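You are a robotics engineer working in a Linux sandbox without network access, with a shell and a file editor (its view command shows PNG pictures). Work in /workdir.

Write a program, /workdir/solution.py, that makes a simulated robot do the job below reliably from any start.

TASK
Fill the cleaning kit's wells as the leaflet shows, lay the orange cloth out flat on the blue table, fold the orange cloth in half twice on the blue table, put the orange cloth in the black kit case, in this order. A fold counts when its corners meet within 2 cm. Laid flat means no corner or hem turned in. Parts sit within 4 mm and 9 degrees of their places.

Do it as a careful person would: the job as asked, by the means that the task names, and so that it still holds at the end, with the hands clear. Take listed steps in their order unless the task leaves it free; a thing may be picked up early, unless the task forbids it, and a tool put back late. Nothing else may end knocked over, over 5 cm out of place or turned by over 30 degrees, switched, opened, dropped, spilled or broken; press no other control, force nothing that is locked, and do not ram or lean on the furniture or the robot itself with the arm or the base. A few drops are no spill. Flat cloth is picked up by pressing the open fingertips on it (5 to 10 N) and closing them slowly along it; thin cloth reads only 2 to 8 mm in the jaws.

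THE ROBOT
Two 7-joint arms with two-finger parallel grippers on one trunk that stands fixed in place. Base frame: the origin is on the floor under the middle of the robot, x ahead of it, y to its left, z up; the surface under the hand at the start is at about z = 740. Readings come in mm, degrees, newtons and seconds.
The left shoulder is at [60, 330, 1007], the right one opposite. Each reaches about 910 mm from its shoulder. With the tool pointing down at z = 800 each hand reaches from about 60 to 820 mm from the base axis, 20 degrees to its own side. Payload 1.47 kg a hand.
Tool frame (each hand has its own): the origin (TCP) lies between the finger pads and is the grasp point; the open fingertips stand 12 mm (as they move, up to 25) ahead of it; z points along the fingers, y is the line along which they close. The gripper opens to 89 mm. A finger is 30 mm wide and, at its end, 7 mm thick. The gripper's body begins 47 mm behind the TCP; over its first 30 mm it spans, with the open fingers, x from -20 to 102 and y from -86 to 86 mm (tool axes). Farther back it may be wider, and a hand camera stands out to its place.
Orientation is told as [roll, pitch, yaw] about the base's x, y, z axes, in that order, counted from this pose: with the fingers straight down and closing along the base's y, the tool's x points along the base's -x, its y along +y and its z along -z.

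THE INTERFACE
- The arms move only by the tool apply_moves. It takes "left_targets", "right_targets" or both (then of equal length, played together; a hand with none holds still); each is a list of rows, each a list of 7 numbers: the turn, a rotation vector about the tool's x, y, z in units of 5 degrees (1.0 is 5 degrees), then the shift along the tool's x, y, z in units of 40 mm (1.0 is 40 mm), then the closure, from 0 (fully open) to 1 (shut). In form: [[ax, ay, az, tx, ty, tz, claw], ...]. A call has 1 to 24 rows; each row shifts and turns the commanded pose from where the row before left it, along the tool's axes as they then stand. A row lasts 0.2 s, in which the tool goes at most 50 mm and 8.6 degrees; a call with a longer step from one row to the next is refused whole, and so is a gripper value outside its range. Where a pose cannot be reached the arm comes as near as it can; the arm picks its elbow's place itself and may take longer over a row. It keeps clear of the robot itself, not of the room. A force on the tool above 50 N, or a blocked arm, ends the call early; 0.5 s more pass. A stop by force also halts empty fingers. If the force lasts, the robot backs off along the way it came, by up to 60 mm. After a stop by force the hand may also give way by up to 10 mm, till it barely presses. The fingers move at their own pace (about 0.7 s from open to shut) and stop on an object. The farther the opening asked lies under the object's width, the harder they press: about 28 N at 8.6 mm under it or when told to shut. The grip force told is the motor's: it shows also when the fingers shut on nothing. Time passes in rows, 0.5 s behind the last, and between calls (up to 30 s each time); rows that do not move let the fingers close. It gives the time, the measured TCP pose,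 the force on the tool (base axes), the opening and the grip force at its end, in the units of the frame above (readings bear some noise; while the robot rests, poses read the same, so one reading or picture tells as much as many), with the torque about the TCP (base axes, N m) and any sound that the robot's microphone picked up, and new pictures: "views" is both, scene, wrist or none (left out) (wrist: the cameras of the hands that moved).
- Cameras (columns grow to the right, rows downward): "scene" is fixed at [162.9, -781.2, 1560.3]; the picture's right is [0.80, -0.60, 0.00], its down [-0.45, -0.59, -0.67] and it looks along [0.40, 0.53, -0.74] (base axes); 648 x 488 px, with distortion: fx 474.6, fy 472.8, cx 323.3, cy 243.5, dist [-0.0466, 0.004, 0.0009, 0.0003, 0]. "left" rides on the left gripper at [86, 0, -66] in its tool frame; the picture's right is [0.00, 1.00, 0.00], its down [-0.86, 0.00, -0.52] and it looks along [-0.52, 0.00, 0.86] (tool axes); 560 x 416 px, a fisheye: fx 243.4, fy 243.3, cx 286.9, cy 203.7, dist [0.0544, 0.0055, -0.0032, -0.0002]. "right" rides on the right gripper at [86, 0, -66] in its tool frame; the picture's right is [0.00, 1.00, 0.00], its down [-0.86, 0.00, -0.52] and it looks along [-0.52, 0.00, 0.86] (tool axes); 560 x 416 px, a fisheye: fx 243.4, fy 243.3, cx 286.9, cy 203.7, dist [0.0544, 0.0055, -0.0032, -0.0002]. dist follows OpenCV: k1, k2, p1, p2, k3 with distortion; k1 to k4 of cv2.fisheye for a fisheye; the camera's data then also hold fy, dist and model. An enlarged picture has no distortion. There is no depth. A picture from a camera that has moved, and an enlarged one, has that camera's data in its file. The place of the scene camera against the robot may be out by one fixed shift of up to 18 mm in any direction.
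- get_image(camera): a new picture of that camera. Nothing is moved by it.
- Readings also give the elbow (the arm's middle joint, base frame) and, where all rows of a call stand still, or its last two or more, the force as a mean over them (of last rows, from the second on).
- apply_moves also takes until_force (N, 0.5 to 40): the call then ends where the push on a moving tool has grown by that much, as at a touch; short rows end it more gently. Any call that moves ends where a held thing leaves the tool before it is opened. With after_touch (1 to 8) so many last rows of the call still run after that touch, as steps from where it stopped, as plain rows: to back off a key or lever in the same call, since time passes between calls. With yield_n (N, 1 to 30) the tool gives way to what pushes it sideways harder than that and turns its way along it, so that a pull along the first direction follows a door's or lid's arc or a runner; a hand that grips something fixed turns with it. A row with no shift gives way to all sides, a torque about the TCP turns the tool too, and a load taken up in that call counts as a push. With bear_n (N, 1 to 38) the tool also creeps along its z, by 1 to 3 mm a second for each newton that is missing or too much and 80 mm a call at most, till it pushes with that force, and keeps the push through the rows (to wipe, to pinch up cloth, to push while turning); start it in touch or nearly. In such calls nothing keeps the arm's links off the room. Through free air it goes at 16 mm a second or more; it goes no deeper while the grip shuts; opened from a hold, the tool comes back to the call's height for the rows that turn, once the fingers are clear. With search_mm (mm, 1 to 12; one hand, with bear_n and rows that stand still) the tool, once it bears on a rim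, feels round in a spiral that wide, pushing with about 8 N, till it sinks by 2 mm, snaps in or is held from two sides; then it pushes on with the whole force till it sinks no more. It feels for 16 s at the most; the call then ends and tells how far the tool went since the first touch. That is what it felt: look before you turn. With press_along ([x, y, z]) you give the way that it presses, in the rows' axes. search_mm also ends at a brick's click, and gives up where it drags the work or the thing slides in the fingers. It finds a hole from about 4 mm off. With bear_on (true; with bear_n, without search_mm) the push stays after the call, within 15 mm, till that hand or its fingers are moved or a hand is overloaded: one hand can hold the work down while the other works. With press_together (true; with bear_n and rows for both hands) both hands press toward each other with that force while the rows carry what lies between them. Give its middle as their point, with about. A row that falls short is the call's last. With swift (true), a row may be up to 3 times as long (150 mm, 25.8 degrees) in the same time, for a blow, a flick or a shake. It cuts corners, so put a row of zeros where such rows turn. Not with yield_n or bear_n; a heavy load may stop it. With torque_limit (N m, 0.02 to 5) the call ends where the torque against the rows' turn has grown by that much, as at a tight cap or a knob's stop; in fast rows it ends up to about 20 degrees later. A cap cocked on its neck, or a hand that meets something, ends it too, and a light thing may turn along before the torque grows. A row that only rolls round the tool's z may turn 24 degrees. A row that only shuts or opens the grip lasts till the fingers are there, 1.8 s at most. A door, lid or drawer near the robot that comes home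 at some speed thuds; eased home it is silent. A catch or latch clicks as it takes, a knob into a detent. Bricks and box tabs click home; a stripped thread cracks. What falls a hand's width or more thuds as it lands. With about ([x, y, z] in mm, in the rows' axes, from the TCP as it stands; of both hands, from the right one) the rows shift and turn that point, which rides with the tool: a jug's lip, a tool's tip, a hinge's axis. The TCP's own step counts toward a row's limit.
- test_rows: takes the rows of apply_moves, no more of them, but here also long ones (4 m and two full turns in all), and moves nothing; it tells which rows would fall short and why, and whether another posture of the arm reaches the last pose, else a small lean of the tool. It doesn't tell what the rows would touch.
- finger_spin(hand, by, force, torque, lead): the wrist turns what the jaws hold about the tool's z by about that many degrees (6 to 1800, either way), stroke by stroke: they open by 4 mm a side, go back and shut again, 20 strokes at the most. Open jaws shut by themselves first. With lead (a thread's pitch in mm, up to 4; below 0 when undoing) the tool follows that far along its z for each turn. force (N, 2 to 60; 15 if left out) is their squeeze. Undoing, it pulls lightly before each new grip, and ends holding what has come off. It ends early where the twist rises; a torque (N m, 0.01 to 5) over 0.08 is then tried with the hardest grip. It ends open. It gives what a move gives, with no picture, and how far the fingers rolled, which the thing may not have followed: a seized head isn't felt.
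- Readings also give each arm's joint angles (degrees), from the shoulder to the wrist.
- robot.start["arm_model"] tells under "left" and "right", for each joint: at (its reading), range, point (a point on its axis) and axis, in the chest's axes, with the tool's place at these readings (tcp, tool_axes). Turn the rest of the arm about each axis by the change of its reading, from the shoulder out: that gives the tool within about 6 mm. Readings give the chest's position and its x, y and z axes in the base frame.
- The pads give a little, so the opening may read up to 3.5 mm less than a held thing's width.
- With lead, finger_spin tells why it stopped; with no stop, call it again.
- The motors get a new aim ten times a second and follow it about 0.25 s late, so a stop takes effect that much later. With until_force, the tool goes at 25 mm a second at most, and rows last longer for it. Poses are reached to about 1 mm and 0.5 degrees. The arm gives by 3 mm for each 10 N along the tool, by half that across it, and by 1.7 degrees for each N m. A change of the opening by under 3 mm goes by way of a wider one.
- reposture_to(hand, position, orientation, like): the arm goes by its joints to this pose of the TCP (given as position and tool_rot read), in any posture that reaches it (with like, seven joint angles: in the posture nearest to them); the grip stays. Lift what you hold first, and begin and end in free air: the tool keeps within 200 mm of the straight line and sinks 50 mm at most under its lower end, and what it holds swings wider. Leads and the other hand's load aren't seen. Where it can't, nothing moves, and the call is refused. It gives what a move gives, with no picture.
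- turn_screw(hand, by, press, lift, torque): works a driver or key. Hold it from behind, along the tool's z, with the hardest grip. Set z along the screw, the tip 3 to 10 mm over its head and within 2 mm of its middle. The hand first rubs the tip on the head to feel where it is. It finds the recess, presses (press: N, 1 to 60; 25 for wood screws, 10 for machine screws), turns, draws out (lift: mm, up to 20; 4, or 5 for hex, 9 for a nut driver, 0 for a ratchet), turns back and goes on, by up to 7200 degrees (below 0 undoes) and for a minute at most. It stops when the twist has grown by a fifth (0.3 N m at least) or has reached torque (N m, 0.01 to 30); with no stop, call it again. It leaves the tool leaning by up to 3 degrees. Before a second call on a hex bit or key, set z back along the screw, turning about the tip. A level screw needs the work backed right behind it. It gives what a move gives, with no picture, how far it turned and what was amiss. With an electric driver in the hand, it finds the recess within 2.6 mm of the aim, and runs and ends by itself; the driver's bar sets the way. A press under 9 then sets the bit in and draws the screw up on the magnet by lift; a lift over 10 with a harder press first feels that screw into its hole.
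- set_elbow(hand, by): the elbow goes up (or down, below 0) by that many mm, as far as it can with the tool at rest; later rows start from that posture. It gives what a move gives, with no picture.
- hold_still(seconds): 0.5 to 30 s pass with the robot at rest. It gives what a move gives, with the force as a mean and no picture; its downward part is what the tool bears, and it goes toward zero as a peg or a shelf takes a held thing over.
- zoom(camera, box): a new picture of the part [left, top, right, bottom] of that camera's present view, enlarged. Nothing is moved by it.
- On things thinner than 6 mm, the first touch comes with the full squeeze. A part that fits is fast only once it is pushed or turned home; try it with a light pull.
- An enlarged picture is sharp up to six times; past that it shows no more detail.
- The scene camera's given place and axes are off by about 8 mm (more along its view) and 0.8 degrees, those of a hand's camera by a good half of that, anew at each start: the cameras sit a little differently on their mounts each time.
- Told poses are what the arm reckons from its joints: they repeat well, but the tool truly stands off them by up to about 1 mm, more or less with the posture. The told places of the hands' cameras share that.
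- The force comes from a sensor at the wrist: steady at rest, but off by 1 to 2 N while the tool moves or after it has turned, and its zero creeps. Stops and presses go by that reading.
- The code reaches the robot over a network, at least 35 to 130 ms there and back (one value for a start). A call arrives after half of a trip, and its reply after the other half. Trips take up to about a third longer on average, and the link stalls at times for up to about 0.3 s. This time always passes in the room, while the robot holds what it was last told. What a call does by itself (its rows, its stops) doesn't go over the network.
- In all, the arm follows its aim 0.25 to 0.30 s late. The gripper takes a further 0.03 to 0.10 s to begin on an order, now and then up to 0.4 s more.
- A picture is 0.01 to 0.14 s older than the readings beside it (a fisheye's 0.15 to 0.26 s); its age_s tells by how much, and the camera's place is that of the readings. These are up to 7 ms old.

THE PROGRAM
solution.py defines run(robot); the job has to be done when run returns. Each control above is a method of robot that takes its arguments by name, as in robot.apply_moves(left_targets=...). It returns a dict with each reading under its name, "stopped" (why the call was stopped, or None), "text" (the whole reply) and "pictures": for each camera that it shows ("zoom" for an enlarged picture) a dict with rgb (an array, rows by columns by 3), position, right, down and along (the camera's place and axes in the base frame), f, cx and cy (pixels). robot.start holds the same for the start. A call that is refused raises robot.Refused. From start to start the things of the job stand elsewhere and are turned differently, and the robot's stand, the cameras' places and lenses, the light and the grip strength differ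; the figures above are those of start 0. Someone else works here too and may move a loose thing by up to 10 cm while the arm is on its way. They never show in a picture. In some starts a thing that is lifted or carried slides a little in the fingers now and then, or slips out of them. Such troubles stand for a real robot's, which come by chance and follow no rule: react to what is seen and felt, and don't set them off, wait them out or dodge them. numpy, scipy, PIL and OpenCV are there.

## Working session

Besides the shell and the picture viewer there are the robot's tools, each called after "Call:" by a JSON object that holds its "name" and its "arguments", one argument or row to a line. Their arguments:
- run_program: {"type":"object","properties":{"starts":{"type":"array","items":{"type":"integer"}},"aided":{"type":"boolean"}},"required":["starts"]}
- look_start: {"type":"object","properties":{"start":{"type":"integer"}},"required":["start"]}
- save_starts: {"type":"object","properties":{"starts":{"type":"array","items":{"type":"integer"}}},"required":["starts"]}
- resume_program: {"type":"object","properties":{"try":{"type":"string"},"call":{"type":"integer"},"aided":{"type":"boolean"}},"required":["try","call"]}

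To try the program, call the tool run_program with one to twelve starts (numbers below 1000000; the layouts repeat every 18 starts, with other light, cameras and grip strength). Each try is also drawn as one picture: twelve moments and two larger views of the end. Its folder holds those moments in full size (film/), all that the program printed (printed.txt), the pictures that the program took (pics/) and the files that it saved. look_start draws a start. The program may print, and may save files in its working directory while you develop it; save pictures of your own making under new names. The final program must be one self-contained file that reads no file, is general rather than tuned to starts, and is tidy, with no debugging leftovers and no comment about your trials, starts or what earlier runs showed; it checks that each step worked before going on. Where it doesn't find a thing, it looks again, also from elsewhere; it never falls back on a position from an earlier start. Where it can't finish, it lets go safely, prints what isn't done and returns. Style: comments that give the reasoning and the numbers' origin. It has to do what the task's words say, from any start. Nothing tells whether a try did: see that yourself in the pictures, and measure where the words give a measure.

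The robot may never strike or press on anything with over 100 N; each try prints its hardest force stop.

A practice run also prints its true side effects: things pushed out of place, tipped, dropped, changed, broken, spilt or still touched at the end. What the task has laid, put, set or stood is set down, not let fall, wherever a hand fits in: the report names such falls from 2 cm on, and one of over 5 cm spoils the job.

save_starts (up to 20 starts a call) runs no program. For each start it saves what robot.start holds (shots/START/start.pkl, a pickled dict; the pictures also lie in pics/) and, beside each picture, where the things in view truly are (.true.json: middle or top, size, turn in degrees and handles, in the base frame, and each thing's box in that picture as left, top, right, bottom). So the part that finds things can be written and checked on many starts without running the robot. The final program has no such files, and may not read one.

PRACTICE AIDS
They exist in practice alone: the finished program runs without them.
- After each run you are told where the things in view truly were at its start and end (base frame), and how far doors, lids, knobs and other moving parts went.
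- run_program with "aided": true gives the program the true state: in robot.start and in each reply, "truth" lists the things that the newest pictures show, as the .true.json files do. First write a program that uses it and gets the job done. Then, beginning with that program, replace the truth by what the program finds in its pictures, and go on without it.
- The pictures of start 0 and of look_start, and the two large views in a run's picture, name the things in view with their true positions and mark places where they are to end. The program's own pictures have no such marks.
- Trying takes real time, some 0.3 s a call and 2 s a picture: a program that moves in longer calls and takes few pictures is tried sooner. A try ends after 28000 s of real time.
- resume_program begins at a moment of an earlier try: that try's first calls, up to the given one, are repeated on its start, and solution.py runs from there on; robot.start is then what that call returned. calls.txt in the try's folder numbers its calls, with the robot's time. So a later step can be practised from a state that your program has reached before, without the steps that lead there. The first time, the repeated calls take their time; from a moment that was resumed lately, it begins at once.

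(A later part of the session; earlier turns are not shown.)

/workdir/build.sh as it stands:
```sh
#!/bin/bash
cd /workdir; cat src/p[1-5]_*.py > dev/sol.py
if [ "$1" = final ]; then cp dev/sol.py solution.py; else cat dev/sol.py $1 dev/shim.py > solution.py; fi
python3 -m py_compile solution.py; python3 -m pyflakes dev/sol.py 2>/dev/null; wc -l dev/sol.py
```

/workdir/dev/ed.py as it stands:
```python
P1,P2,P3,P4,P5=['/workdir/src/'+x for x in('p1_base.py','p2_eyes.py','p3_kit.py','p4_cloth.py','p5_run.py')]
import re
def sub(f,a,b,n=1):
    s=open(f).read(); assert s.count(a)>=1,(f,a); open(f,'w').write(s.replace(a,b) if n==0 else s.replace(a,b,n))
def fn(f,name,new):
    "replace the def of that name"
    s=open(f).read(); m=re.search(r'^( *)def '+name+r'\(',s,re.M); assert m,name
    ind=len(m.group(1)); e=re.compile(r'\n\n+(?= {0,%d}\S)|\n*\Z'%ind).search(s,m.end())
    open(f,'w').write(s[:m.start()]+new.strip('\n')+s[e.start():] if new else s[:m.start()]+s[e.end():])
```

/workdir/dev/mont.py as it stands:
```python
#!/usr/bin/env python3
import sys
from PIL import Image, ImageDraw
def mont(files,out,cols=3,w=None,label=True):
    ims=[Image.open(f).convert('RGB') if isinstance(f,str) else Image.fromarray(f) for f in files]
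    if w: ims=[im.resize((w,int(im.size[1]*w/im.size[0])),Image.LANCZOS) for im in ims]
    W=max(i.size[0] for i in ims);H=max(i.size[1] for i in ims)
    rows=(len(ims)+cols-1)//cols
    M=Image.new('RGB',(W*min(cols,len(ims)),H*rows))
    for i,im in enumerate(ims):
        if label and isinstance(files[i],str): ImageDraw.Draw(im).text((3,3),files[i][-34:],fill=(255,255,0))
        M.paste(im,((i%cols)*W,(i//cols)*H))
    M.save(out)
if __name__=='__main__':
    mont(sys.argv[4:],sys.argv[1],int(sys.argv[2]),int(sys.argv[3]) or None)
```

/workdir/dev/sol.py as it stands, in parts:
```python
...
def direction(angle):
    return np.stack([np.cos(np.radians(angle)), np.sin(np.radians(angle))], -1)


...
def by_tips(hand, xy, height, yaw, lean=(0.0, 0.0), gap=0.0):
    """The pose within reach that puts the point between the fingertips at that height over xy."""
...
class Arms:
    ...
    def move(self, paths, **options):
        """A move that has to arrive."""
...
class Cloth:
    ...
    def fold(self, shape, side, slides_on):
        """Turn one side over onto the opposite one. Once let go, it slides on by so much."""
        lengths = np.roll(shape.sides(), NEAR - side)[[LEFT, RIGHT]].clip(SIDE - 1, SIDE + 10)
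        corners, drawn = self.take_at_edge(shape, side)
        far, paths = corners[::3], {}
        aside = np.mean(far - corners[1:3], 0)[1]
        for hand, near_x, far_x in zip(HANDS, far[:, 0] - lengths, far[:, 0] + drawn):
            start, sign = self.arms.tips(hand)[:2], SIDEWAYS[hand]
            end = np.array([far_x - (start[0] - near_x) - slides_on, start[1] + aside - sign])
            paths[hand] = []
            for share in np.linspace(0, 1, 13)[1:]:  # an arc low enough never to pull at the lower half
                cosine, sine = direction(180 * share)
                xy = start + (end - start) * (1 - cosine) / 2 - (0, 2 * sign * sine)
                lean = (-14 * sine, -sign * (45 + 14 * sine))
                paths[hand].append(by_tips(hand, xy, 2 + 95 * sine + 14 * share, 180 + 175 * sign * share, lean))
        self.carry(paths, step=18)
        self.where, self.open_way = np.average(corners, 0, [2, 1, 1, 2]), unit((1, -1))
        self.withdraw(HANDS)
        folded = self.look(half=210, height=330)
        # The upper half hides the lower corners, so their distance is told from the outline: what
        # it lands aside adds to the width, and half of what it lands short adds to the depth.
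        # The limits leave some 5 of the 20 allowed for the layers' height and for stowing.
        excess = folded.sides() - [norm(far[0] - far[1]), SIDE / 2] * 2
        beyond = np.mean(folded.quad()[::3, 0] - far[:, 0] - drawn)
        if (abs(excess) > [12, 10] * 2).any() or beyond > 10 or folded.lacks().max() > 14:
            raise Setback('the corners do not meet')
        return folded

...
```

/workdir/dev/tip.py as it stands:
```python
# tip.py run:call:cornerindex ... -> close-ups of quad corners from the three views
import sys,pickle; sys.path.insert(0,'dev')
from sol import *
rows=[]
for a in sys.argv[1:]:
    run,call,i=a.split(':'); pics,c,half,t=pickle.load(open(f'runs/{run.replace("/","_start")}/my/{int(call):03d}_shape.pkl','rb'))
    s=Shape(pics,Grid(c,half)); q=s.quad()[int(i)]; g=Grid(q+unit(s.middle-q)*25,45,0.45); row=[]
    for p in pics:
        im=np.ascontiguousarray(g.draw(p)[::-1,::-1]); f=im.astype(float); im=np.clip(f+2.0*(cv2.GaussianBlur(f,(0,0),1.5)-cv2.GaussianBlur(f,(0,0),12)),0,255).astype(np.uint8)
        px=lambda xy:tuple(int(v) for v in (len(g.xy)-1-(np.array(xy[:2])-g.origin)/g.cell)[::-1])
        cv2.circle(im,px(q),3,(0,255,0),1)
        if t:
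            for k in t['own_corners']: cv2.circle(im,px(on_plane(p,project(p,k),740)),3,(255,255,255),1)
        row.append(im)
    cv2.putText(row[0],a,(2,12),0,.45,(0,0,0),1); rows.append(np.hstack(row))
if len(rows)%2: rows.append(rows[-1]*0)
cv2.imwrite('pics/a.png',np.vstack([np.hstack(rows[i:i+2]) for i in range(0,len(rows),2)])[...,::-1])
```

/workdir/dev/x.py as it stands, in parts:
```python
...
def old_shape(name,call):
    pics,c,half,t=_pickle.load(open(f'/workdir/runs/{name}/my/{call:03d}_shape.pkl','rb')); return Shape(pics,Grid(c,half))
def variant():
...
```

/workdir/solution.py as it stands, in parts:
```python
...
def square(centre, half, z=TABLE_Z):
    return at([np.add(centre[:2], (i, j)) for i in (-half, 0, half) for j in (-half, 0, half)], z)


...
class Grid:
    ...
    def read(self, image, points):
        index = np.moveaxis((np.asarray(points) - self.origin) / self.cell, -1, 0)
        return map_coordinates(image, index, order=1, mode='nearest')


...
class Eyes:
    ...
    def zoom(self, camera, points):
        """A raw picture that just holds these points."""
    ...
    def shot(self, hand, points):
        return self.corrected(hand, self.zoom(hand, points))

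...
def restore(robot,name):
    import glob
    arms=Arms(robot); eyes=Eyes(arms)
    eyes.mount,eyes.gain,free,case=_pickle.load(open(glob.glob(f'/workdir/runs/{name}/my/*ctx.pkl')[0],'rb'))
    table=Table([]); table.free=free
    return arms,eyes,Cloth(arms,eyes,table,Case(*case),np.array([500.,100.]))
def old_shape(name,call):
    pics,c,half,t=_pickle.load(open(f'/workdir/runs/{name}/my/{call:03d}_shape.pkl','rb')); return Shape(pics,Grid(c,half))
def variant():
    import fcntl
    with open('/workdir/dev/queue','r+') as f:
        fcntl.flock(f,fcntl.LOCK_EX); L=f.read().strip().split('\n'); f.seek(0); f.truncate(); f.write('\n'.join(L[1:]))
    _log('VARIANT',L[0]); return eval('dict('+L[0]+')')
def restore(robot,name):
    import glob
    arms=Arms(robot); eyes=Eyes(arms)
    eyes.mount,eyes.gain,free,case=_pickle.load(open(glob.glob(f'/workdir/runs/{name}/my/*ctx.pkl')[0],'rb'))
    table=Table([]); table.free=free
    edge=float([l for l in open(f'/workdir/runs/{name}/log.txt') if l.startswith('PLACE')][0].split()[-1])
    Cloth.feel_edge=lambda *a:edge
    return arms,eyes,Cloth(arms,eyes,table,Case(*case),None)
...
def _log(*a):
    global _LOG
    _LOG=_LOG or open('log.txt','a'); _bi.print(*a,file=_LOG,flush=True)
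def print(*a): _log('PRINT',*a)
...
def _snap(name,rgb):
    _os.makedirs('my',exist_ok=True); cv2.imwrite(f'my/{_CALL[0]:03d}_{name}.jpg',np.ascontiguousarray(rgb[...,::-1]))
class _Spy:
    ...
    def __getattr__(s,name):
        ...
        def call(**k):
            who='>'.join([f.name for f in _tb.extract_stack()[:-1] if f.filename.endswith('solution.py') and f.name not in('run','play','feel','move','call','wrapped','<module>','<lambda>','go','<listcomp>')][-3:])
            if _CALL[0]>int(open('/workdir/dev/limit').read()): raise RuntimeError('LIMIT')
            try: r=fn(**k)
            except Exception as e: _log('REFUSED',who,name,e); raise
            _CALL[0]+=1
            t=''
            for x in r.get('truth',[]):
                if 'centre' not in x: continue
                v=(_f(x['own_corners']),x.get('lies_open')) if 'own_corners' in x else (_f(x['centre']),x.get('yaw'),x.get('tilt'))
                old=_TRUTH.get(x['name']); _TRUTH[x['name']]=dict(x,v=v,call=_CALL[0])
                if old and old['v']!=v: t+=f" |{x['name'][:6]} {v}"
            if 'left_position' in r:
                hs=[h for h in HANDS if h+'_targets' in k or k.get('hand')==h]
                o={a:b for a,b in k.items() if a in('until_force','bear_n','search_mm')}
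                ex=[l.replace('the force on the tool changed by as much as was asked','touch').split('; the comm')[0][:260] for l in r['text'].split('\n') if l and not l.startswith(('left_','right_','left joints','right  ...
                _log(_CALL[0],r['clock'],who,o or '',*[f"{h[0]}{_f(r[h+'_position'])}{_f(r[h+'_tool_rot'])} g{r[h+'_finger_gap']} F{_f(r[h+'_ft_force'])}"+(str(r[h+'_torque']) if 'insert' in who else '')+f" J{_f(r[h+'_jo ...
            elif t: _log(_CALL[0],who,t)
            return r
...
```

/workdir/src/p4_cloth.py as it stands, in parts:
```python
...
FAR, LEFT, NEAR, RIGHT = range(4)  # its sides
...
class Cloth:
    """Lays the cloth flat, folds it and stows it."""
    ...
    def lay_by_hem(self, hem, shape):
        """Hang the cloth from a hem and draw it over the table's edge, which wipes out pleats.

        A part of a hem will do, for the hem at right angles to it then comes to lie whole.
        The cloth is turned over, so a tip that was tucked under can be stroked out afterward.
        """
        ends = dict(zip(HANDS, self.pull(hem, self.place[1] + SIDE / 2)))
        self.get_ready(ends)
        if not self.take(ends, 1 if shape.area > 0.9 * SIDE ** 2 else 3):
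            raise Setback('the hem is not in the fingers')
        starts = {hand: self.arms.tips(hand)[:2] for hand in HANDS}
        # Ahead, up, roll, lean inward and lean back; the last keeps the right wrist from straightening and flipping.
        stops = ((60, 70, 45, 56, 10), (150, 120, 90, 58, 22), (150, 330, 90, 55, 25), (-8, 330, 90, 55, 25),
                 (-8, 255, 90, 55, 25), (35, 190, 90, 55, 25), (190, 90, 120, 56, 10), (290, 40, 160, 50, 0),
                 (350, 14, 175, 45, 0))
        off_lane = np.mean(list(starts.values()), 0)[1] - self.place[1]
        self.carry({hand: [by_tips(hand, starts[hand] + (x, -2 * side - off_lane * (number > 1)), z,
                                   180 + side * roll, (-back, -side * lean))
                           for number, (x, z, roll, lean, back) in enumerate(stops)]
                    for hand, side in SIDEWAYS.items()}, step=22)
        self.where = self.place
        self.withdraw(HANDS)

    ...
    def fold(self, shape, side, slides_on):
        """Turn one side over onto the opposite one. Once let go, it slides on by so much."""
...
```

View /workdir/pics/a.png

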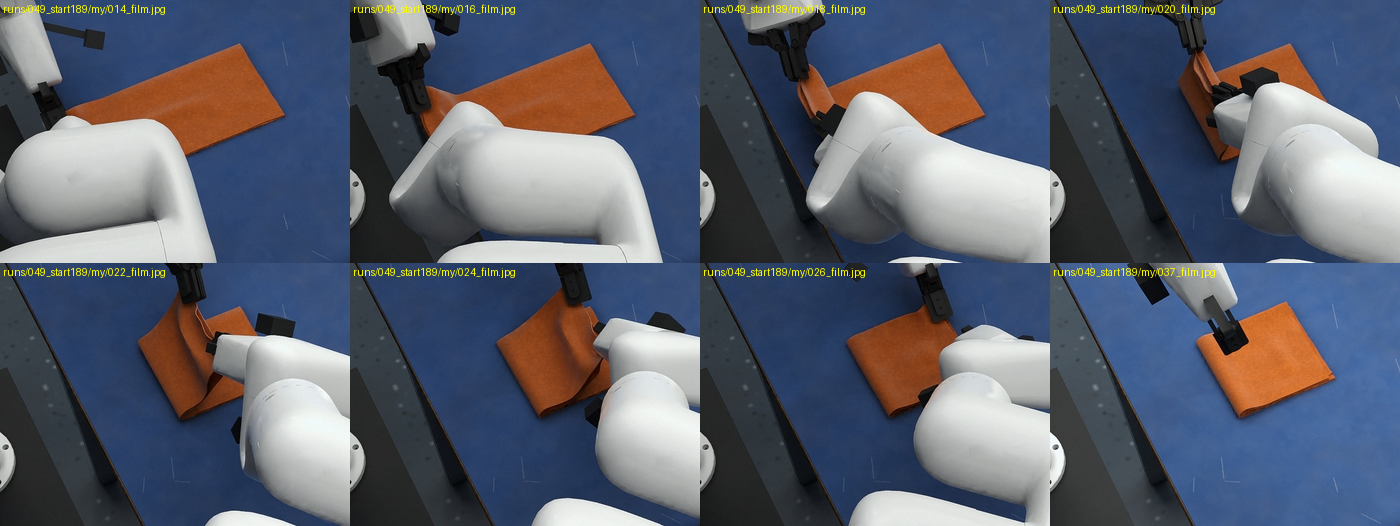

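```bash
cd /workdir && cat > dev/e9.py <<'E'
def run(robot):
    V=variant(); arms,eyes,cloth=restore(robot,V['name'])
    import re,textwrap
    s=open('/workdir/src/p4_cloth.py').read()
    for a,b in V.get('subs',[]): assert a in s,a; s=s.replace(a,b)
    for name in ('fold','take','withdraw'):
        src=textwrap.dedent(re.search(r'    def %s\(.*?\n\n(?=    def)'%name,s,re.S).group(0)); L={}; exec(compile(src,'solution.py','exec'),globals(),L); setattr(Cloth,name,L[name])
    _log('STEP fold_again 0')
    shape=old_shape(V['name'],V['call']); cloth.where=shape.middle
    carry=Cloth.carry; shot=lambda:_snap('film',eyes.zoom('scene',np.vstack([square(shape.middle+(40,0),110,740),square(shape.middle+(40,0),70,870)]))['rgb'])
    def slow(self,paths,**o):
        for i,j in ((0,8),(8,10),(10,12)):
            carry(self,{h:p[i:j] for h,p in paths.items()},**o); shot()
    if V.get('film'): Cloth.carry=slow
    try: cloth.fold(shape,NEAR,9)
    except Setback as e: print(e)
    shot()
E
dev/B dev/e9.py; cat > dev/queue <<'E'
name='048_start189',call=221
name='048_start189',call=221,film=1,subs=[('2 + 95 * sine + 14 * share','2 + (70 + 80 * share) * sine + 14 * share')]
name='048_start189',call=221,film=1,subs=[('(45 + 14 * sine)','(45 + 28 * sine)')]
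name='048_start189',call=221,film=1,subs=[('(-14 * sine,','(-14 * sine * max(cosine, 0) * 2,')]
E
```

```text
1572 dev/sol.py
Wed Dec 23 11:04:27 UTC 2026
```

Call:
{"name": "resume_program", "arguments": {
  "try": "048_start189",
  "call": 221,
  "aided": true
}}

```text
start 189: the program ran to its end; ended at 508 s after 26 calls; force stops 0; side effects: none; picture: runs/050_start189/film.png
truly, at the start (base frame, mm): solvent bottle middle [555.0, -192.0, 784.0], turned -25.0 degrees; swab tube middle [607.0, -64.0, 781.0], turned 114.0 degrees; reel cleaner middle [578.0, 102.0, 776.0], turned 12.0 degrees; orange cloth middle [485.0, 337.0, 759.0], its own corners [[421.0, 406.0, 751.0], [480.0, 346.0, 741.0], [425.0, 300.0, 745.0], [563.0, 425.0, 741.0]], 27% lying open; blue table top [580.0, 150.0, 740.0], turned -90.0 degrees; black kit case top [390.0, -104.0, 744.0], turned -90.0 degrees
truly, at the end (base frame, mm): solvent bottle middle [450.0, -242.0, 787.0], turned -70.0 degrees; swab tube middle [390.0, -243.0, 785.0], turned 38.0 degrees; reel cleaner middle [329.0, -242.0, 780.0], turned -90.0 degrees; orange cloth middle [426.0, 332.0, 744.0], its own corners [[498.0, 259.0, 743.0], [498.0, 259.0, 741.0], [490.0, 262.0, 746.0], [498.0, 265.0, 744.0]], 27% lying open; blue table top [580.0, 150.0, 740.0], turned -90.0 degrees; black kit case top [389.0, -104.0, 744.0], turned -90.0 degrees; black kit case middle [389.0, -140.0, 755.0], turned -90.0 degrees
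```

Call:
{"name": "resume_program", "arguments": {
  "try": "048_start189",
  "call": 221,
  "aided": true
}}

```text
start 189: the program ran to its end; ended at 511 s after 30 calls; force stops 0; side effects: none; picture: runs/051_start189/film.png
truly, at the start (base frame, mm): solvent bottle middle [555.0, -192.0, 784.0], turned -25.0 degrees; swab tube middle [607.0, -64.0, 781.0], turned 114.0 degrees; reel cleaner middle [578.0, 102.0, 776.0], turned 12.0 degrees; orange cloth middle [485.0, 337.0, 759.0], its own corners [[421.0, 406.0, 751.0], [480.0, 346.0, 741.0], [425.0, 300.0, 745.0], [563.0, 425.0, 741.0]], 27% lying open; blue table top [580.0, 150.0, 740.0], turned -90.0 degrees; black kit case top [390.0, -104.0, 744.0], turned -90.0 degrees
truly, at the end (base frame, mm): solvent bottle middle [450.0, -242.0, 787.0], turned -70.0 degrees; swab tube middle [390.0, -243.0, 785.0], turned 38.0 degrees; reel cleaner middle [329.0, -242.0, 780.0], turned -90.0 degrees; orange cloth middle [436.0, 332.0, 745.0], its own corners [[499.0, 259.0, 743.0], [499.0, 259.0, 741.0], [500.0, 260.0, 746.0], [497.0, 264.0, 744.0]], 25% lying open; blue table top [580.0, 150.0, 740.0], turned -90.0 degrees; black kit case top [389.0, -104.0, 744.0], turned -90.0 degrees; black kit case middle [389.0, -140.0, 755.0], turned -90.0 degrees
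```

Call:
{"name": "resume_program", "arguments": {
  "try": "048_start189",
  "call": 221,
  "aided": true
}}

```text
start 189: the program ran to its end; ended at 510 s after 30 calls; force stops 0; side effects: none; picture: runs/052_start189/film.png
truly, at the start (base frame, mm): solvent bottle middle [555.0, -192.0, 784.0], turned -25.0 degrees; swab tube middle [607.0, -64.0, 781.0], turned 114.0 degrees; reel cleaner middle [578.0, 102.0, 776.0], turned 12.0 degrees; orange cloth middle [485.0, 337.0, 759.0], its own corners [[421.0, 406.0, 751.0], [480.0, 346.0, 741.0], [425.0, 300.0, 745.0], [563.0, 425.0, 741.0]], 27% lying open; blue table top [580.0, 150.0, 740.0], turned -90.0 degrees; black kit case top [390.0, -104.0, 744.0], turned -90.0 degrees
truly, at the end (base frame, mm): solvent bottle middle [450.0, -242.0, 787.0], turned -70.0 degrees; swab tube middle [390.0, -243.0, 785.0], turned 38.0 degrees; reel cleaner middle [329.0, -242.0, 780.0], turned -90.0 degrees; orange cloth middle [426.0, 331.0, 744.0], its own corners [[497.0, 257.0, 743.0], [498.0, 257.0, 741.0], [492.0, 261.0, 746.0], [498.0, 269.0, 744.0]], 27% lying open; blue table top [580.0, 150.0, 740.0], turned -90.0 degrees; black kit case top [389.0, -104.0, 744.0], turned -90.0 degrees; black kit case middle [389.0, -140.0, 755.0], turned -90.0 degrees
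```

Call:
{"name": "resume_program", "arguments": {
  "try": "048_start189",
  "call": 221,
  "aided": true
}}

```text
start 189: the program ran to its end; ended at 510 s after 30 calls; force stops 0; side effects: none; picture: runs/053_start189/film.png
truly, at the start (base frame, mm): solvent bottle middle [555.0, -192.0, 784.0], turned -25.0 degrees; swab tube middle [607.0, -64.0, 781.0], turned 114.0 degrees; reel cleaner middle [578.0, 102.0, 776.0], turned 12.0 degrees; orange cloth middle [485.0, 337.0, 759.0], its own corners [[421.0, 406.0, 751.0], [480.0, 346.0, 741.0], [425.0, 300.0, 745.0], [563.0, 425.0, 741.0]], 27% lying open; blue table top [580.0, 150.0, 740.0], turned -90.0 degrees; black kit case top [390.0, -104.0, 744.0], turned -90.0 degrees
truly, at the end (base frame, mm): solvent bottle middle [450.0, -242.0, 787.0], turned -70.0 degrees; swab tube middle [390.0, -243.0, 785.0], turned 38.0 degrees; reel cleaner middle [329.0, -242.0, 780.0], turned -90.0 degrees; orange cloth middle [426.0, 331.0, 744.0], its own corners [[498.0, 258.0, 743.0], [498.0, 258.0, 741.0], [490.0, 259.0, 746.0], [496.0, 263.0, 744.0]], 27% lying open; blue table top [580.0, 150.0, 740.0], turned -90.0 degrees; black kit case top [389.0, -104.0, 744.0], turned -90.0 degrees; black kit case middle [389.0, -140.0, 755.0], turned -90.0 degrees
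```

```bash
cd /workdir; python3 dev/mont.py pics/a.png 7 200 runs/05[0-3]_start189/my/*film.jpg;  grep -h "PRINT\|SHAPE" runs/05[0-3]_start189/log.txt | sed 's/corners.*sides//' | cut -c1-90 | grep -v "area 0.[45]"
```

```text
SHAPE area 0.252 0.27  [149, 148, 151, 150] lack [3, 2, 2, 1] K [498, 259, 743, 498, 259, 
SHAPE area 0.236 0.25  [150, 141, 153, 134] lack [1, 5, 2, 2] K [499, 259, 743, 499, 259, 
PRINT the corners do not meet
SHAPE area 0.254 0.27  [151, 150, 151, 148] lack [4, 4, 2, 1] K [497, 257, 743, 498, 257, 
SHAPE area 0.254 0.27  [150, 148, 151, 149] lack [2, 3, 2, 2] K [498, 258, 743, 498, 258, 
```

View /workdir/pics/a.png

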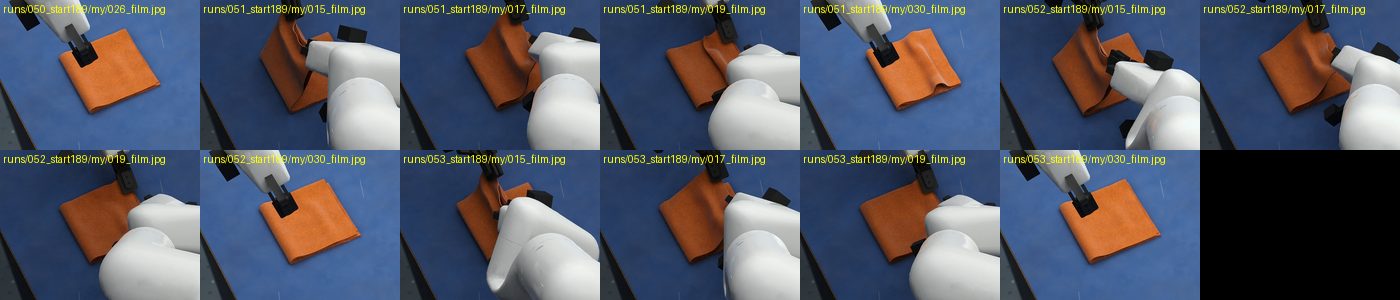

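```bash
cd /workdir/dev && cat > _e.py <<'E'
from ed import *
sub(P4,'''            for share in np.linspace(0, 1, 13)[1:]:  # an arc low enough never to pull at the lower half
                cosine, sine = direction(180 * share)
                xy = start + (end - start) * (1 - cosine) / 2 - (0, 2 * sign * sine)
                lean = (-14 * sine, -sign * (45 + 14 * sine))
                paths[hand].append(by_tips(hand, xy, 2 + 95 * sine + 14 * share, 180 + 175 * sign * share, lean))
''','''            for share in np.linspace(0, 1, 13)[1:]:
                cosine, sine = direction(180 * share)
                xy = start + (end - start) * (1 - cosine) / 2 - (0, 2 * sign * sine)
                # The arc comes in flat: a fold that has rolled past the middle stays there and leaves a pleat.
                z = 2 + 14 * share + 95 * sine ** (1 if share < 0.5 else 2)
                back = np.interp(share, [0, 0.25, 0.5, 0.75], [0, 14, 10, 0])  # as in lay_by_hem
                lean = (-back, -sign * (45 + 14 * sine))
                paths[hand].append(by_tips(hand, xy, z, 180 + 175 * sign * share, lean))
''')
E
python3 _e.py; cd ..; ./build.sh; echo 900 > dev/limit
```

```text
1575 dev/sol.py
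```

Call:
{"name": "run_program", "arguments": {
  "starts": [198,200,202,203,204,206,207,208,209,210,211,213],
  "aided": true
}}

```text
start 198: the program ran to its end; ended at 643 s after 300 calls; force stops 0; side effects: none; picture: runs/054_start198/film.png
truly, at the start (base frame, mm): solvent bottle middle [653.0, -310.0, 784.0], turned 165.0 degrees; swab tube middle [674.0, -152.0, 781.0], turned 86.0 degrees; reel cleaner middle [671.0, -207.0, 776.0], turned -148.0 degrees; orange cloth middle [622.0, 219.0, 757.0], its own corners [[572.0, 295.0, 746.0], [615.0, 216.0, 741.0], [558.0, 186.0, 757.0], [682.0, 321.0, 741.0]], 26% lying open; blue table top [680.0, 50.0, 740.0], turned -90.0 degrees; black kit case top [490.0, -204.0, 744.0], turned -90.0 degrees
truly, at the end (base frame, mm): solvent bottle middle [551.0, -342.0, 787.0], turned -166.0 degrees; swab tube middle [493.0, -342.0, 785.0], turned 176.0 degrees; reel cleaner middle [430.0, -343.0, 780.0], turned -91.0 degrees; orange cloth middle [490.0, -200.0, 749.0], its own corners [[416.0, -134.0, 745.0], [414.0, -135.0, 747.0], [423.0, -129.0, 747.0], [421.0, -131.0, 747.0]], 26% lying open; blue table top [680.0, 50.0, 740.0], turned -90.0 degrees; black kit case top [490.0, -204.0, 744.0], turned -90.0 degrees; black kit case middle [490.0, -240.0, 755.0], turned -90.0 degrees

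start 200: the program ran to its end; ended at 638 s after 299 calls; force stops 0; side effects: none; picture: runs/054_start200/film.png
truly, at the start (base frame, mm): solvent bottle middle [680.0, -24.0, 784.0], turned 11.0 degrees; swab tube middle [710.0, -333.0, 781.0], turned -45.0 degrees; reel cleaner middle [627.0, -67.0, 776.0], turned 90.0 degrees; orange cloth middle [570.0, 229.0, 762.0], its own corners [[528.0, 309.0, 748.0], [550.0, 232.0, 742.0], [522.0, 230.0, 758.0], [668.0, 296.0, 741.0]], 24% lying open; blue table top [680.0, 100.0, 740.0], turned -90.0 degrees; black kit case top [490.0, -154.0, 744.0], turned -90.0 degrees; black kit case middle [490.0, -190.0, 755.0], turned -90.0 degrees; leaflet middle [875.0, -181.0, 873.0], turned -91.0 degrees
truly, at the end (base frame, mm): solvent bottle middle [553.0, -293.0, 787.0], turned -16.0 degrees; swab tube middle [492.0, -292.0, 785.0], turned -35.0 degrees; reel cleaner middle [431.0, -293.0, 780.0], turned 90.0 degrees; orange cloth middle [489.0, -147.0, 751.0], its own corners [[410.0, -90.0, 747.0], [420.0, -78.0, 746.0], [416.0, -83.0, 749.0], [411.0, -88.0, 746.0]], 25% lying open; blue table top [680.0, 100.0, 740.0], turned -90.0 degrees; black kit case top [490.0, -154.0, 744.0], turned -90.0 degrees; black kit case middle [490.0, -190.0, 755.0], turned -90.0 degrees

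start 202: the program ran to its end; ended at 1080 s after 503 calls; force stops 0; side effects: none; picture: runs/054_start202/film.png
truly, at the start (base frame, mm): solvent bottle middle [627.0, 14.0, 784.0], turned 64.0 degrees; swab tube middle [694.0, -134.0, 781.0], turned -88.0 degrees; reel cleaner middle [501.0, -49.0, 776.0], turned -50.0 degrees; orange cloth middle [490.0, 271.0, 760.0], its own corners [[418.0, 324.0, 754.0], [483.0, 266.0, 741.0], [466.0, 242.0, 796.0], [532.0, 374.0, 741.0]], 28% lying open; blue table top [630.0, 50.0, 740.0], turned -90.0 degrees; black kit case top [440.0, -204.0, 744.0], turned -90.0 degrees; black kit case middle [440.0, -240.0, 755.0], turned -90.0 degrees
truly, at the end (base frame, mm): solvent bottle middle [503.0, -343.0, 787.0], turned 58.0 degrees; swab tube middle [442.0, -343.0, 785.0], turned -13.0 degrees; reel cleaner middle [381.0, -341.0, 780.0], turned -90.0 degrees; orange cloth middle [435.0, -211.0, 754.0], its own corners [[373.0, -138.0, 745.0], [373.0, -137.0, 746.0], [381.0, -135.0, 746.0], [394.0, -135.0, 749.0]], 24% lying open; blue table top [630.0, 50.0, 740.0], turned -90.0 degrees; black kit case top [440.0, -204.0, 744.0], turned -90.0 degrees; black kit case middle [440.0, -240.0, 755.0], turned -90.0 degrees

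start 203: the program ran to its end; ended at 848 s after 373 calls; force stops 0; side effects: none; picture: runs/054_start203/film.png
truly, at the start (base frame, mm): solvent bottle middle [693.0, -269.0, 784.0], turned -67.0 degrees; swab tube middle [524.0, -36.0, 781.0], turned 71.0 degrees; reel cleaner middle [626.0, -447.0, 776.0], turned 17.0 degrees; orange cloth middle [603.0, 328.0, 761.0], its own corners [[553.0, 406.0, 751.0], [573.0, 321.0, 742.0], [526.0, 288.0, 741.0], [687.0, 381.0, 741.0]], 22% lying open; blue table top [680.0, 50.0, 740.0], turned -90.0 degrees; black kit case top [490.0, -204.0, 744.0], turned -90.0 degrees; black kit case middle [490.0, -240.0, 755.0], turned -90.0 degrees
truly, at the end (base frame, mm): solvent bottle middle [553.0, -341.0, 787.0], turned -6.0 degrees; swab tube middle [493.0, -342.0, 785.0], turned 71.0 degrees; reel cleaner middle [431.0, -342.0, 780.0], turned -90.0 degrees; orange cloth middle [482.0, -200.0, 753.0], its own corners [[411.0, -134.0, 752.0], [420.0, -151.0, 760.0], [411.0, -133.0, 749.0], [414.0, -137.0, 750.0]], 24% lying open; blue table top [680.0, 50.0, 740.0], turned -90.0 degrees; black kit case top [490.0, -204.0, 744.0], turned -90.0 degrees; black kit case middle [490.0, -240.0, 755.0], turned -90.0 degrees

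start 204: the program ran to its end; ended at 563 s after 259 calls; force stops 0; side effects: none; picture: runs/054_start204/film.png
truly, at the start (base frame, mm): solvent bottle middle [772.0, -178.0, 784.0], turned -80.0 degrees; swab tube middle [632.0, -241.0, 781.0], turned -50.0 degrees; reel cleaner middle [650.0, -147.0, 776.0], turned -125.0 degrees; orange cloth middle [637.0, 254.0, 761.0], its own corners [[560.0, 306.0, 745.0], [633.0, 255.0, 741.0], [591.0, 197.0, 751.0], [675.0, 352.0, 741.0]], 26% lying open; blue table top [680.0, 50.0, 740.0], turned -90.0 degrees; black kit case top [490.0, -204.0, 744.0], turned -90.0 degrees
truly, at the end (base frame, mm): solvent bottle middle [553.0, -342.0, 787.0], turned 173.0 degrees; swab tube middle [492.0, -342.0, 785.0], turned -80.0 degrees; reel cleaner middle [430.0, -342.0, 780.0], turned 89.0 degrees; orange cloth middle [489.0, -201.0, 749.0], its own corners [[420.0, -137.0, 745.0], [410.0, -133.0, 746.0], [410.0, -135.0, 745.0], [440.0, -127.0, 747.0]], 27% lying open; blue table top [680.0, 50.0, 740.0], turned -90.0 degrees; black kit case top [490.0, -204.0, 744.0], turned -90.0 degrees; black kit case middle [490.0, -240.0, 755.0], turned -90.0 degrees

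start 206: the program ran to its end; ended at 720 s after 326 calls; force stops 0; side effects: none; picture: runs/054_start206/film.png
truly, at the start (base frame, mm): solvent bottle middle [619.0, -145.0, 784.0], turned -22.0 degrees; swab tube middle [497.0, 12.0, 781.0], turned 122.0 degrees; reel cleaner middle [627.0, -321.0, 776.0], turned -85.0 degrees; orange cloth middle [477.0, 284.0, 760.0], its own corners [[394.0, 337.0, 751.0], [457.0, 282.0, 741.0], [451.0, 176.0, 742.0], [566.0, 378.0, 741.0]], 30% lying open; blue table top [580.0, 50.0, 740.0], turned -90.0 degrees; black kit case top [390.0, -204.0, 744.0], turned -90.0 degrees; black kit case middle [390.0, -240.0, 755.0], turned -90.0 degrees
truly, at the end (base frame, mm): solvent bottle middle [451.0, -343.0, 787.0], turned -81.0 degrees; swab tube middle [392.0, -343.0, 785.0], turned 122.0 degrees; reel cleaner middle [330.0, -342.0, 780.0], turned -90.0 degrees; orange cloth middle [383.0, -204.0, 752.0], its own corners [[321.0, -136.0, 747.0], [311.0, -141.0, 747.0], [310.0, -138.0, 753.0], [313.0, -134.0, 748.0]], 24% lying open; blue table top [580.0, 50.0, 740.0], turned -90.0 degrees; black kit case top [390.0, -204.0, 744.0], turned -90.0 degrees; black kit case middle [390.0, -240.0, 755.0], turned -90.0 degrees; leaflet middle [783.0, -254.0, 873.0], turned -94.0 degrees

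start 207: the program ran to its end; ended at 463 s after 261 calls; force stops 0; side effects: none; picture: runs/054_start207/film.png
truly, at the start (base frame, mm): solvent bottle middle [554.0, -192.0, 784.0], turned -25.0 degrees; swab tube middle [607.0, -64.0, 781.0], turned 113.0 degrees; reel cleaner middle [578.0, 102.0, 776.0], turned 12.0 degrees; orange cloth middle [485.0, 337.0, 759.0], its own corners [[421.0, 406.0, 751.0], [480.0, 346.0, 741.0], [425.0, 300.0, 745.0], [563.0, 425.0, 741.0]], 27% lying open; blue table top [580.0, 150.0, 740.0], turned -90.0 degrees; black kit case top [390.0, -104.0, 744.0], turned -90.0 degrees; black kit case middle [390.0, -140.0, 755.0], turned -90.0 degrees; leaflet middle [770.0, -97.0, 873.0], turned -96.0 degrees
truly, at the end (base frame, mm): solvent bottle middle [453.0, -244.0, 787.0], turned -34.0 degrees; swab tube middle [404.0, -131.0, 755.0], turned -11.0 degrees; reel cleaner middle [578.0, 102.0, 776.0], turned 12.0 degrees; orange cloth middle [485.0, 337.0, 759.0], its own corners [[421.0, 406.0, 751.0], [480.0, 346.0, 741.0], [425.0, 300.0, 745.0], [563.0, 425.0, 741.0]], 27% lying open; blue table top [580.0, 150.0, 740.0], turned -90.0 degrees; black kit case top [390.0, -104.0, 744.0], turned -90.0 degrees; black kit case middle [390.0, -140.0, 755.0], turned -90.0 degrees

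start 208: the program ran to its end; ended at 639 s after 289 calls; force stops 0; side effects: none; picture: runs/054_start208/film.png
truly, at the start (base frame, mm): solvent bottle middle [618.0, -241.0, 784.0], turned 92.0 degrees; swab tube middle [560.0, -54.0, 781.0], turned 76.0 degrees; reel cleaner middle [547.0, -149.0, 776.0], turned -161.0 degrees; orange cloth middle [464.0, 318.0, 763.0], its own corners [[417.0, 395.0, 748.0], [450.0, 317.0, 741.0], [405.0, 286.0, 741.0], [549.0, 385.0, 741.0]], 24% lying open; blue table top [580.0, 150.0, 740.0], turned -90.0 degrees; black kit case top [390.0, -104.0, 744.0], turned -90.0 degrees; black kit case middle [390.0, -140.0, 755.0], turned -90.0 degrees; leaflet middle [776.0, -80.0, 873.0], turned -95.0 degrees
truly, at the end (base frame, mm): solvent bottle middle [452.0, -243.0, 787.0], turned 137.0 degrees; swab tube middle [391.0, -243.0, 785.0], turned 46.0 degrees; reel cleaner middle [329.0, -242.0, 780.0], turned 90.0 degrees; orange cloth middle [387.0, -105.0, 753.0], its own corners [[319.0, -36.0, 745.0], [311.0, -35.0, 748.0], [307.0, -48.0, 746.0], [333.0, -38.0, 745.0]], 25% lying open; blue table top [580.0, 150.0, 740.0], turned -90.0 degrees; black kit case top [390.0, -104.0, 744.0], turned -90.0 degrees; black kit case middle [390.0, -140.0, 755.0], turned -90.0 degrees

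start 209: the program ran to its end; ended at 571 s after 264 calls; force stops 0; side effects: none; picture: runs/054_start209/film.png
truly, at the start (base frame, mm): solvent bottle middle [543.0, 54.0, 784.0], turned -87.0 degrees; swab tube middle [616.0, 94.0, 781.0], turned -34.0 degrees; reel cleaner middle [638.0, -83.0, 776.0], turned -155.0 degrees; orange cloth middle [465.0, 390.0, 759.0], its own corners [[398.0, 460.0, 741.0], [461.0, 399.0, 741.0], [403.0, 354.0, 751.0], [546.0, 485.0, 741.0]], 26% lying open; blue table top [580.0, 150.0, 740.0], turned -90.0 degrees; black kit case top [407.0, -246.0, 744.0], turned 1.0 degrees
truly, at the end (base frame, mm): solvent bottle middle [546.0, -180.0, 787.0], turned -87.0 degrees; swab tube middle [547.0, -242.0, 785.0], turned -34.0 degrees; reel cleaner middle [548.0, -303.0, 780.0], turned -180.0 degrees; orange cloth middle [401.0, -238.0, 751.0], its own corners [[318.0, -187.0, 745.0], [330.0, -187.0, 749.0], [333.0, -182.0, 746.0], [324.0, -192.0, 748.0]], 25% lying open; blue table top [580.0, 150.0, 740.0], turned -90.0 degrees; black kit case top [408.0, -246.0, 744.0], turned 1.0 degrees; black kit case middle [444.0, -245.0, 755.0], turned 1.0 degrees

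start 210: the program ran to its end; ended at 666 s after 305 calls; force stops 0; side effects: none; picture: runs/054_start210/film.png
truly, at the start (base frame, mm): solvent bottle middle [794.0, -396.0, 784.0], turned -179.0 degrees; swab tube middle [676.0, -80.0, 781.0], turned 154.0 degrees; reel cleaner middle [739.0, -269.0, 776.0], turned -77.0 degrees; orange cloth middle [608.0, 244.0, 763.0], its own corners [[561.0, 323.0, 760.0], [554.0, 251.0, 743.0], [529.0, 212.0, 741.0], [677.0, 309.0, 741.0]], 21% lying open; blue table top [730.0, 50.0, 740.0], turned -90.0 degrees; black kit case top [540.0, -204.0, 744.0], turned -90.0 degrees; black kit case middle [540.0, -240.0, 755.0], turned -90.0 degrees
truly, at the end (base frame, mm): solvent bottle middle [602.0, -343.0, 787.0], turned -133.0 degrees; swab tube middle [543.0, -343.0, 785.0], turned 154.0 degrees; reel cleaner middle [481.0, -343.0, 780.0], turned -90.0 degrees; orange cloth middle [533.0, -198.0, 751.0], its own corners [[465.0, -131.0, 746.0], [460.0, -133.0, 745.0], [459.0, -138.0, 754.0], [457.0, -137.0, 748.0]], 24% lying open; blue table top [730.0, 50.0, 740.0], turned -90.0 degrees; black kit case top [540.0, -204.0, 744.0], turned -90.0 degrees; black kit case middle [540.0, -240.0, 755.0], turned -90.0 degrees

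start 211: the program ran to its end; ended at 622 s after 287 calls; force stops 0; side effects: none; picture: runs/054_start211/film.png
truly, at the start (base frame, mm): solvent bottle middle [734.0, -360.0, 784.0], turned -19.0 degrees; swab tube middle [709.0, -275.0, 781.0], turned -146.0 degrees; reel cleaner middle [648.0, -148.0, 776.0], turned -14.0 degrees; orange cloth middle [532.0, 209.0, 759.0], its own corners [[461.0, 274.0, 749.0], [522.0, 207.0, 743.0], [490.0, 161.0, 756.0], [592.0, 310.0, 741.0]], 27% lying open; blue table top [680.0, 0.0, 740.0], turned -90.0 degrees; black kit case top [490.0, -254.0, 744.0], turned -90.0 degrees
truly, at the end (base frame, mm): solvent bottle middle [553.0, -393.0, 787.0], turned -98.0 degrees; swab tube middle [491.0, -393.0, 785.0], turned -71.0 degrees; reel cleaner middle [430.0, -392.0, 780.0], turned -90.0 degrees; orange cloth middle [481.0, -252.0, 752.0], its own corners [[416.0, -180.0, 749.0], [413.0, -186.0, 754.0], [412.0, -184.0, 747.0], [414.0, -187.0, 748.0]], 25% lying open; blue table top [680.0, 0.0, 740.0], turned -90.0 degrees; black kit case top [490.0, -254.0, 744.0], turned -90.0 degrees; black kit case middle [490.0, -290.0, 755.0], turned -90.0 degrees

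start 213: the program ran to its end; ended at 638 s after 295 calls; force stops 0; side effects: none; picture: runs/054_start213/film.png
truly, at the start (base frame, mm): solvent bottle middle [651.0, -373.0, 784.0], turned -66.0 degrees; swab tube middle [660.0, -215.0, 781.0], turned 159.0 degrees; reel cleaner middle [512.0, -27.0, 776.0], turned 172.0 degrees; orange cloth middle [497.0, 243.0, 765.0], its own corners [[446.0, 314.0, 750.0], [461.0, 257.0, 741.0], [423.0, 211.0, 742.0], [597.0, 302.0, 741.0]], 22% lying open; blue table top [630.0, 50.0, 740.0], turned -90.0 degrees; black kit case top [440.0, -204.0, 744.0], turned -90.0 degrees; black kit case middle [440.0, -240.0, 755.0], turned -90.0 degrees
truly, at the end (base frame, mm): solvent bottle middle [503.0, -343.0, 787.0], turned -67.0 degrees; swab tube middle [443.0, -342.0, 785.0], turned -141.0 degrees; reel cleaner middle [381.0, -342.0, 780.0], turned 90.0 degrees; orange cloth middle [427.0, -206.0, 752.0], its own corners [[366.0, -132.0, 748.0], [361.0, -139.0, 757.0], [366.0, -131.0, 745.0], [369.0, -131.0, 747.0]], 24% lying open; blue table top [630.0, 50.0, 740.0], turned -90.0 degrees; black kit case top [440.0, -204.0, 744.0], turned -90.0 degrees; black kit case middle [440.0, -240.0, 755.0], turned -90.0 degrees
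```

```bash
cd /workdir; dev/S2 054 | cut -c1-420; dev/F2 fold_again '054/*' | cut -c1-170 | sed 's/|Flift[^|]*//'; dev/F2 fold_once '054/*' | sed -E 's/ .*\|off/ /' | tr '\n' ';'
```

```text
054/198 643s one@98 .52 <nohem> hem@114 .73 back@140 .76 turn@152 .74 hem@164: 1.00 l0,3,4,1 once@188: again@222 8 stow@263 11 <all done>
054/200 638s <swab tube: r9 (right)SLIP> one@112 .55 turn@128 .58 hem@141 .83 hem@166: 1.01 l0,3,1,1 once@190: again@223 19 stow@263 16 <all done>
054/202 1080s one@99 .55 turn@115 .56 hem@129 .93 l8,3,4,62 hem@153: 1.01 l0,4,4,1 once@179: again@211 26 <BADFOLD> again@211 26 one@267 .50 turn@284 .53 hem@298 .95 l3,11,14,6 smooth@324 .95 l3,12,11,4 turn@344 .78 hem@358: 1.00 l1,5,11,2 smooth@382: 1.00 l1,6,10,1 once@395: again@429 19 stow@468 22 <all done>
054/203 848s one@97 .26 one@114 .34 one@131 .42 one@148 .59 hem@166 .85 hem@190 .99 l5,15,6,5 smooth@215 .99 l5,11,6,3 hem@227: 1.00 l6,5,1,2 once@252: again@292 11 stow@338 23 <all done>
054/204 563s one@98 .49 turn@114 .48 hem@125 .98 l2,2,7,-2 once@149: again@181 32 stow@223 31 <all done>
054/206 720s one@98 .47 turn@114 .47 one@127 .54 hem@143 .96 l0,5,9,2 smooth@168 .96 l0,6,7,2 turn@181 .68 hem@192 .99 l2,2,7,4 once@218: again@251 16 stow@290 13 <all done>
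054/207 463s <solvent bottle: r5 (right)SLIP> <swab tube: r16 (right)SLIP> <swab tube: it was moved> <swab tube: it was moved> <swab tube: it was moved> <swab tube: it was moved> <swab tube: it was moved> <swab tube: it was moved> <swab tube: it was moved> <swab tube: it was moved> <swab tube: it was moved> <giving up: not in its well: swab tube, reel cleaner> <not done: filling the kit's wells; laying the cloth flat
054/208 639s one@98 .44 hem@114 .84 turn@139 .82 hem@150: 1.00 l0,3,4,3 once@179: again@215 25 stow@254 28 <all done>
054/209 571s one@100 .69 hem@116: 1.00 l11,1,6,-1 smooth@143: 1.00 l6,2,5,-1 once@155: again@187 9 stow@227 16 <all done>
054/210 666s one@98 .20 one@115 .46 hem@132 .78 turn@156 .69 hem@167: 1.01 l0,4,4,0 once@192: again@227 8 stow@268 12 <all done>
054/211 622s one@98 .49 turn@114 .50 hem@127 .92 l8,4,7,58 hem@152: 1.00 l2,4,6,0 once@177: again@210 10 stow@250 8 <all done>
054/213 638s one@98 .43 turn@114 .44 hem@126 .77 turn@152 .75 hem@163: 1.00 l1,2,2,0 once@188: again@219 11 stow@259 15 <all done>
054/198 -14, -1 -12,  1 |N   0, 13  -1, 13 |Fclose  -9,  4 -10,  3 |Frest   0, -1   1,  0 |off  -4,  4  -5,  0 [-9.0,-9.0]
054/200 -14,  0 -13,  4 |N   5, 10   4, 10 |Fclose   0,  0   0,  0 |Frest   6,  2   5,  2 |off -13, -6 -14,-12 [0.0,0.0]
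054/202 -15, -5 -16,  1 |N   1, 14   1, 13 |Fclose -11, -4 -11, -4 |Frest   0, -1   0, -1 |off   0,  6  -4, 11 [-6.7,-10.9]
054/202  -7,  1 -13,  2 |N   1, 10  -3, 11 |Fclose -10,  3 -10,  3 |Frest  -1, -1   0,  0 |off  -6,  2  -1, 14 [-10.0,-10.0]
054/203 -12,  1 -11, 12 |N   1, 14  -1, 10 |Fclose  -8,  1  -8,  1 |Frest   0,  0   0,  0 |off  -6,  3  -8,  4 [-6.7,-8.0]
054/204 -14,  3  -4,  4 |N  -2,  8   4, 12 |Fclose  -2,  0  -2,  0 |Frest  -6, -5  -7, -4 |off  -2, 29  -5, 13 [-1.0,-1.0]
054/206 -13,  5  -9,  5 |N  -3, 15   2, 10 |Fclose   0,  0   0,  0 |Frest   0,  0   0,  0 |off  -9, 11 -12, -4 [0.0,0.0]
054/208 -15,  0  -8,  3 |N  -1,  7   3,  9 |Fclose  -3,  2  -3,  2 |Frest   0, -1   0, -2 |off -12, 21 -15, -6 [-4.0,-4.0]
054/209 -16, -1 -13,  1 |N   1, 16  -2, 16 |Fclose  -5,  2  -5,  2 |Frest   3, -1   3, -1 |off  -2,  2  -9,  2 [-5.0,-5.0]
054/210 -14, -1  -9,  1 |N  -2, 13   3, 12 |Fclose  -5,  1  -5,  1 |Frest   0,  0   0,  0 |off  -2,  5  -2,  1 [-4.0,-4.0]
054/211 -14, -3 -14,  7 |N   2, 13   1, 11 |Fclose  -2,  0  -2,  1 |Frest   0,  0   0, -1 |off  -9, -1  -9, -1 [-3.0,-3.0]
054/213 -13, -4 -14, -1 |N  -1, 15  -2, 14 |Fclose  -7,  2  -8,  1 |Frest  -1, -1  -1,  0 |off  -5,  6  -2,  4 [-7.0,-7.0]
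054/198   -7,  2  -1,  3 [0.0,0.0];054/200   -3,  0  -1,  1 [0.0,0.0];054/202   -4, -2  -4,  0 [0.0,0.0];054/202   -5, -1 -11, -5 [0.0,0.0];054/203   -3,  1  -5,  2 [0.0,0.0];054/204    2, -7 -13, -9 [-15.9,-3.2];054/206   -4,  0  -7, -4 [0.0,0.0];054/208   -5, -7 -15, -7 [-15.2,-1.9];054/209   -3,  5  -3,  3 [0.0,0.0];054/210    1, -5  -4, -6 [0.0,0.0];054/211   -3, -1  -6,  1 [0.0,0.0];054/213   -7,  2  -4,  0 [0.0,0.0];
```

```bash
cd /workdir && dev/F2 fold_once '054/20[248]' | cut -c1-170; dev/W2 fold_again '054/20[2468]' | cut -c1-250; dev/W2 stow '054/203' | cut -c1-250; for r in 202 203 204 206 208 200; do echo $r $(ls runs/054_start$r/my | grep shape.pkl | sed 's/_shape.pkl//' | tail -n +5| tr '\n' ' '); done
```

```text
054/202 -14, -4 -15, -5 |N   5, -5   4,  3 |Flift   0,  0   0,  0 |Fclose   0,  0   0,  0 |Frest   1,  0   1,  0 |off  -4, -2  -4,  0 [0.0,0.0]
054/202 -14, -3  -9, 14 |N   7, -5  10,  1 |Flift   0,  0   0,  0 |Fclose   0,  0   0,  0 |Frest   1,  0   1,  0 |off  -5, -1 -11, -5 [0.0,0.0]
054/204 -15, -6  -9,  0 |N  -4, -7   7,  5 |Flift   0,  0   0,  0 |Fclose -15,  9  -3,  9 |Frest   1, -3   9, -1 |off   2, -7 -13, -9 [-15.9,-3.2]
054/208 -16, -1 -16, -3 |N   9, -7   4,  6 |Flift   0,  0   0,  0 |Fclose -16, 10  -2, 11 |Frest  -1, -1  10, -1 |off  -5, -7 -15, -7 [-15.2,-1.9]
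054/202 sl:295 sl:295 sl:297 sl:296 ta:295 tag3.2:295 tag2.8:292 tag2.8:291 tag2.8:286 ca:123 ca:39 wi:46 wi:26 end [[-2, 4, 2], [-6, 15, 21], [0, 6, 25]]
054/204 sl:300 ta:298 tag3.2:302 tag3.2:300 tag3.2:300 ca:117 ca:40 wi:37 wi:32 end [[-2, 29, 1], [-8, -2, 2], [-13, 11, 3]]
054/206 sl:295 sl:295 ta:300 tag2.8:300 tag2.4:300 tag2.4:299 ca:127 ca:41 wi:41 wi:16 end [[-4, 4, 2], [-16, 0, 3], [-9, 11, 4]]
054/208 sl:301 ta:301 tag3.6:302 tag3.1:299 ca:125 ca:41 wi:39 wi:25 end [[-21, -2, 1], [-6, 4, 2], [-12, 21, 4]]
054/203 sl:18 sl:17 ta:16 tag5.9:17 tag4.4:18 ca:16 ca:15 ca:16 ca:15 ca:14 wi:20 wi:23 end [[3, -4, 1], [0, -1, 3], [9, -18, 11]]
202 179 191 211 223 235 258 267 284 298 324 344 358 382 395 408 429 441 461 480 502
203 166 190 215 227 252 271 292 310 331 350 372
204 161 181 193 215 235 258
206 168 181 192 218 230 251 262 283 303 325
208 179 191 215 226 246 266 288
200 190 202 223 234 255 276 298
```

```bash
cd /workdir && python3 dev/tip.py 054/204:193:2 054/204:215:3 054/208:226:2 054/208:246:3 054/202:258:3 054/202:461:3 054/206:283:3 054/203:372:1
```

```text
(no output)
```

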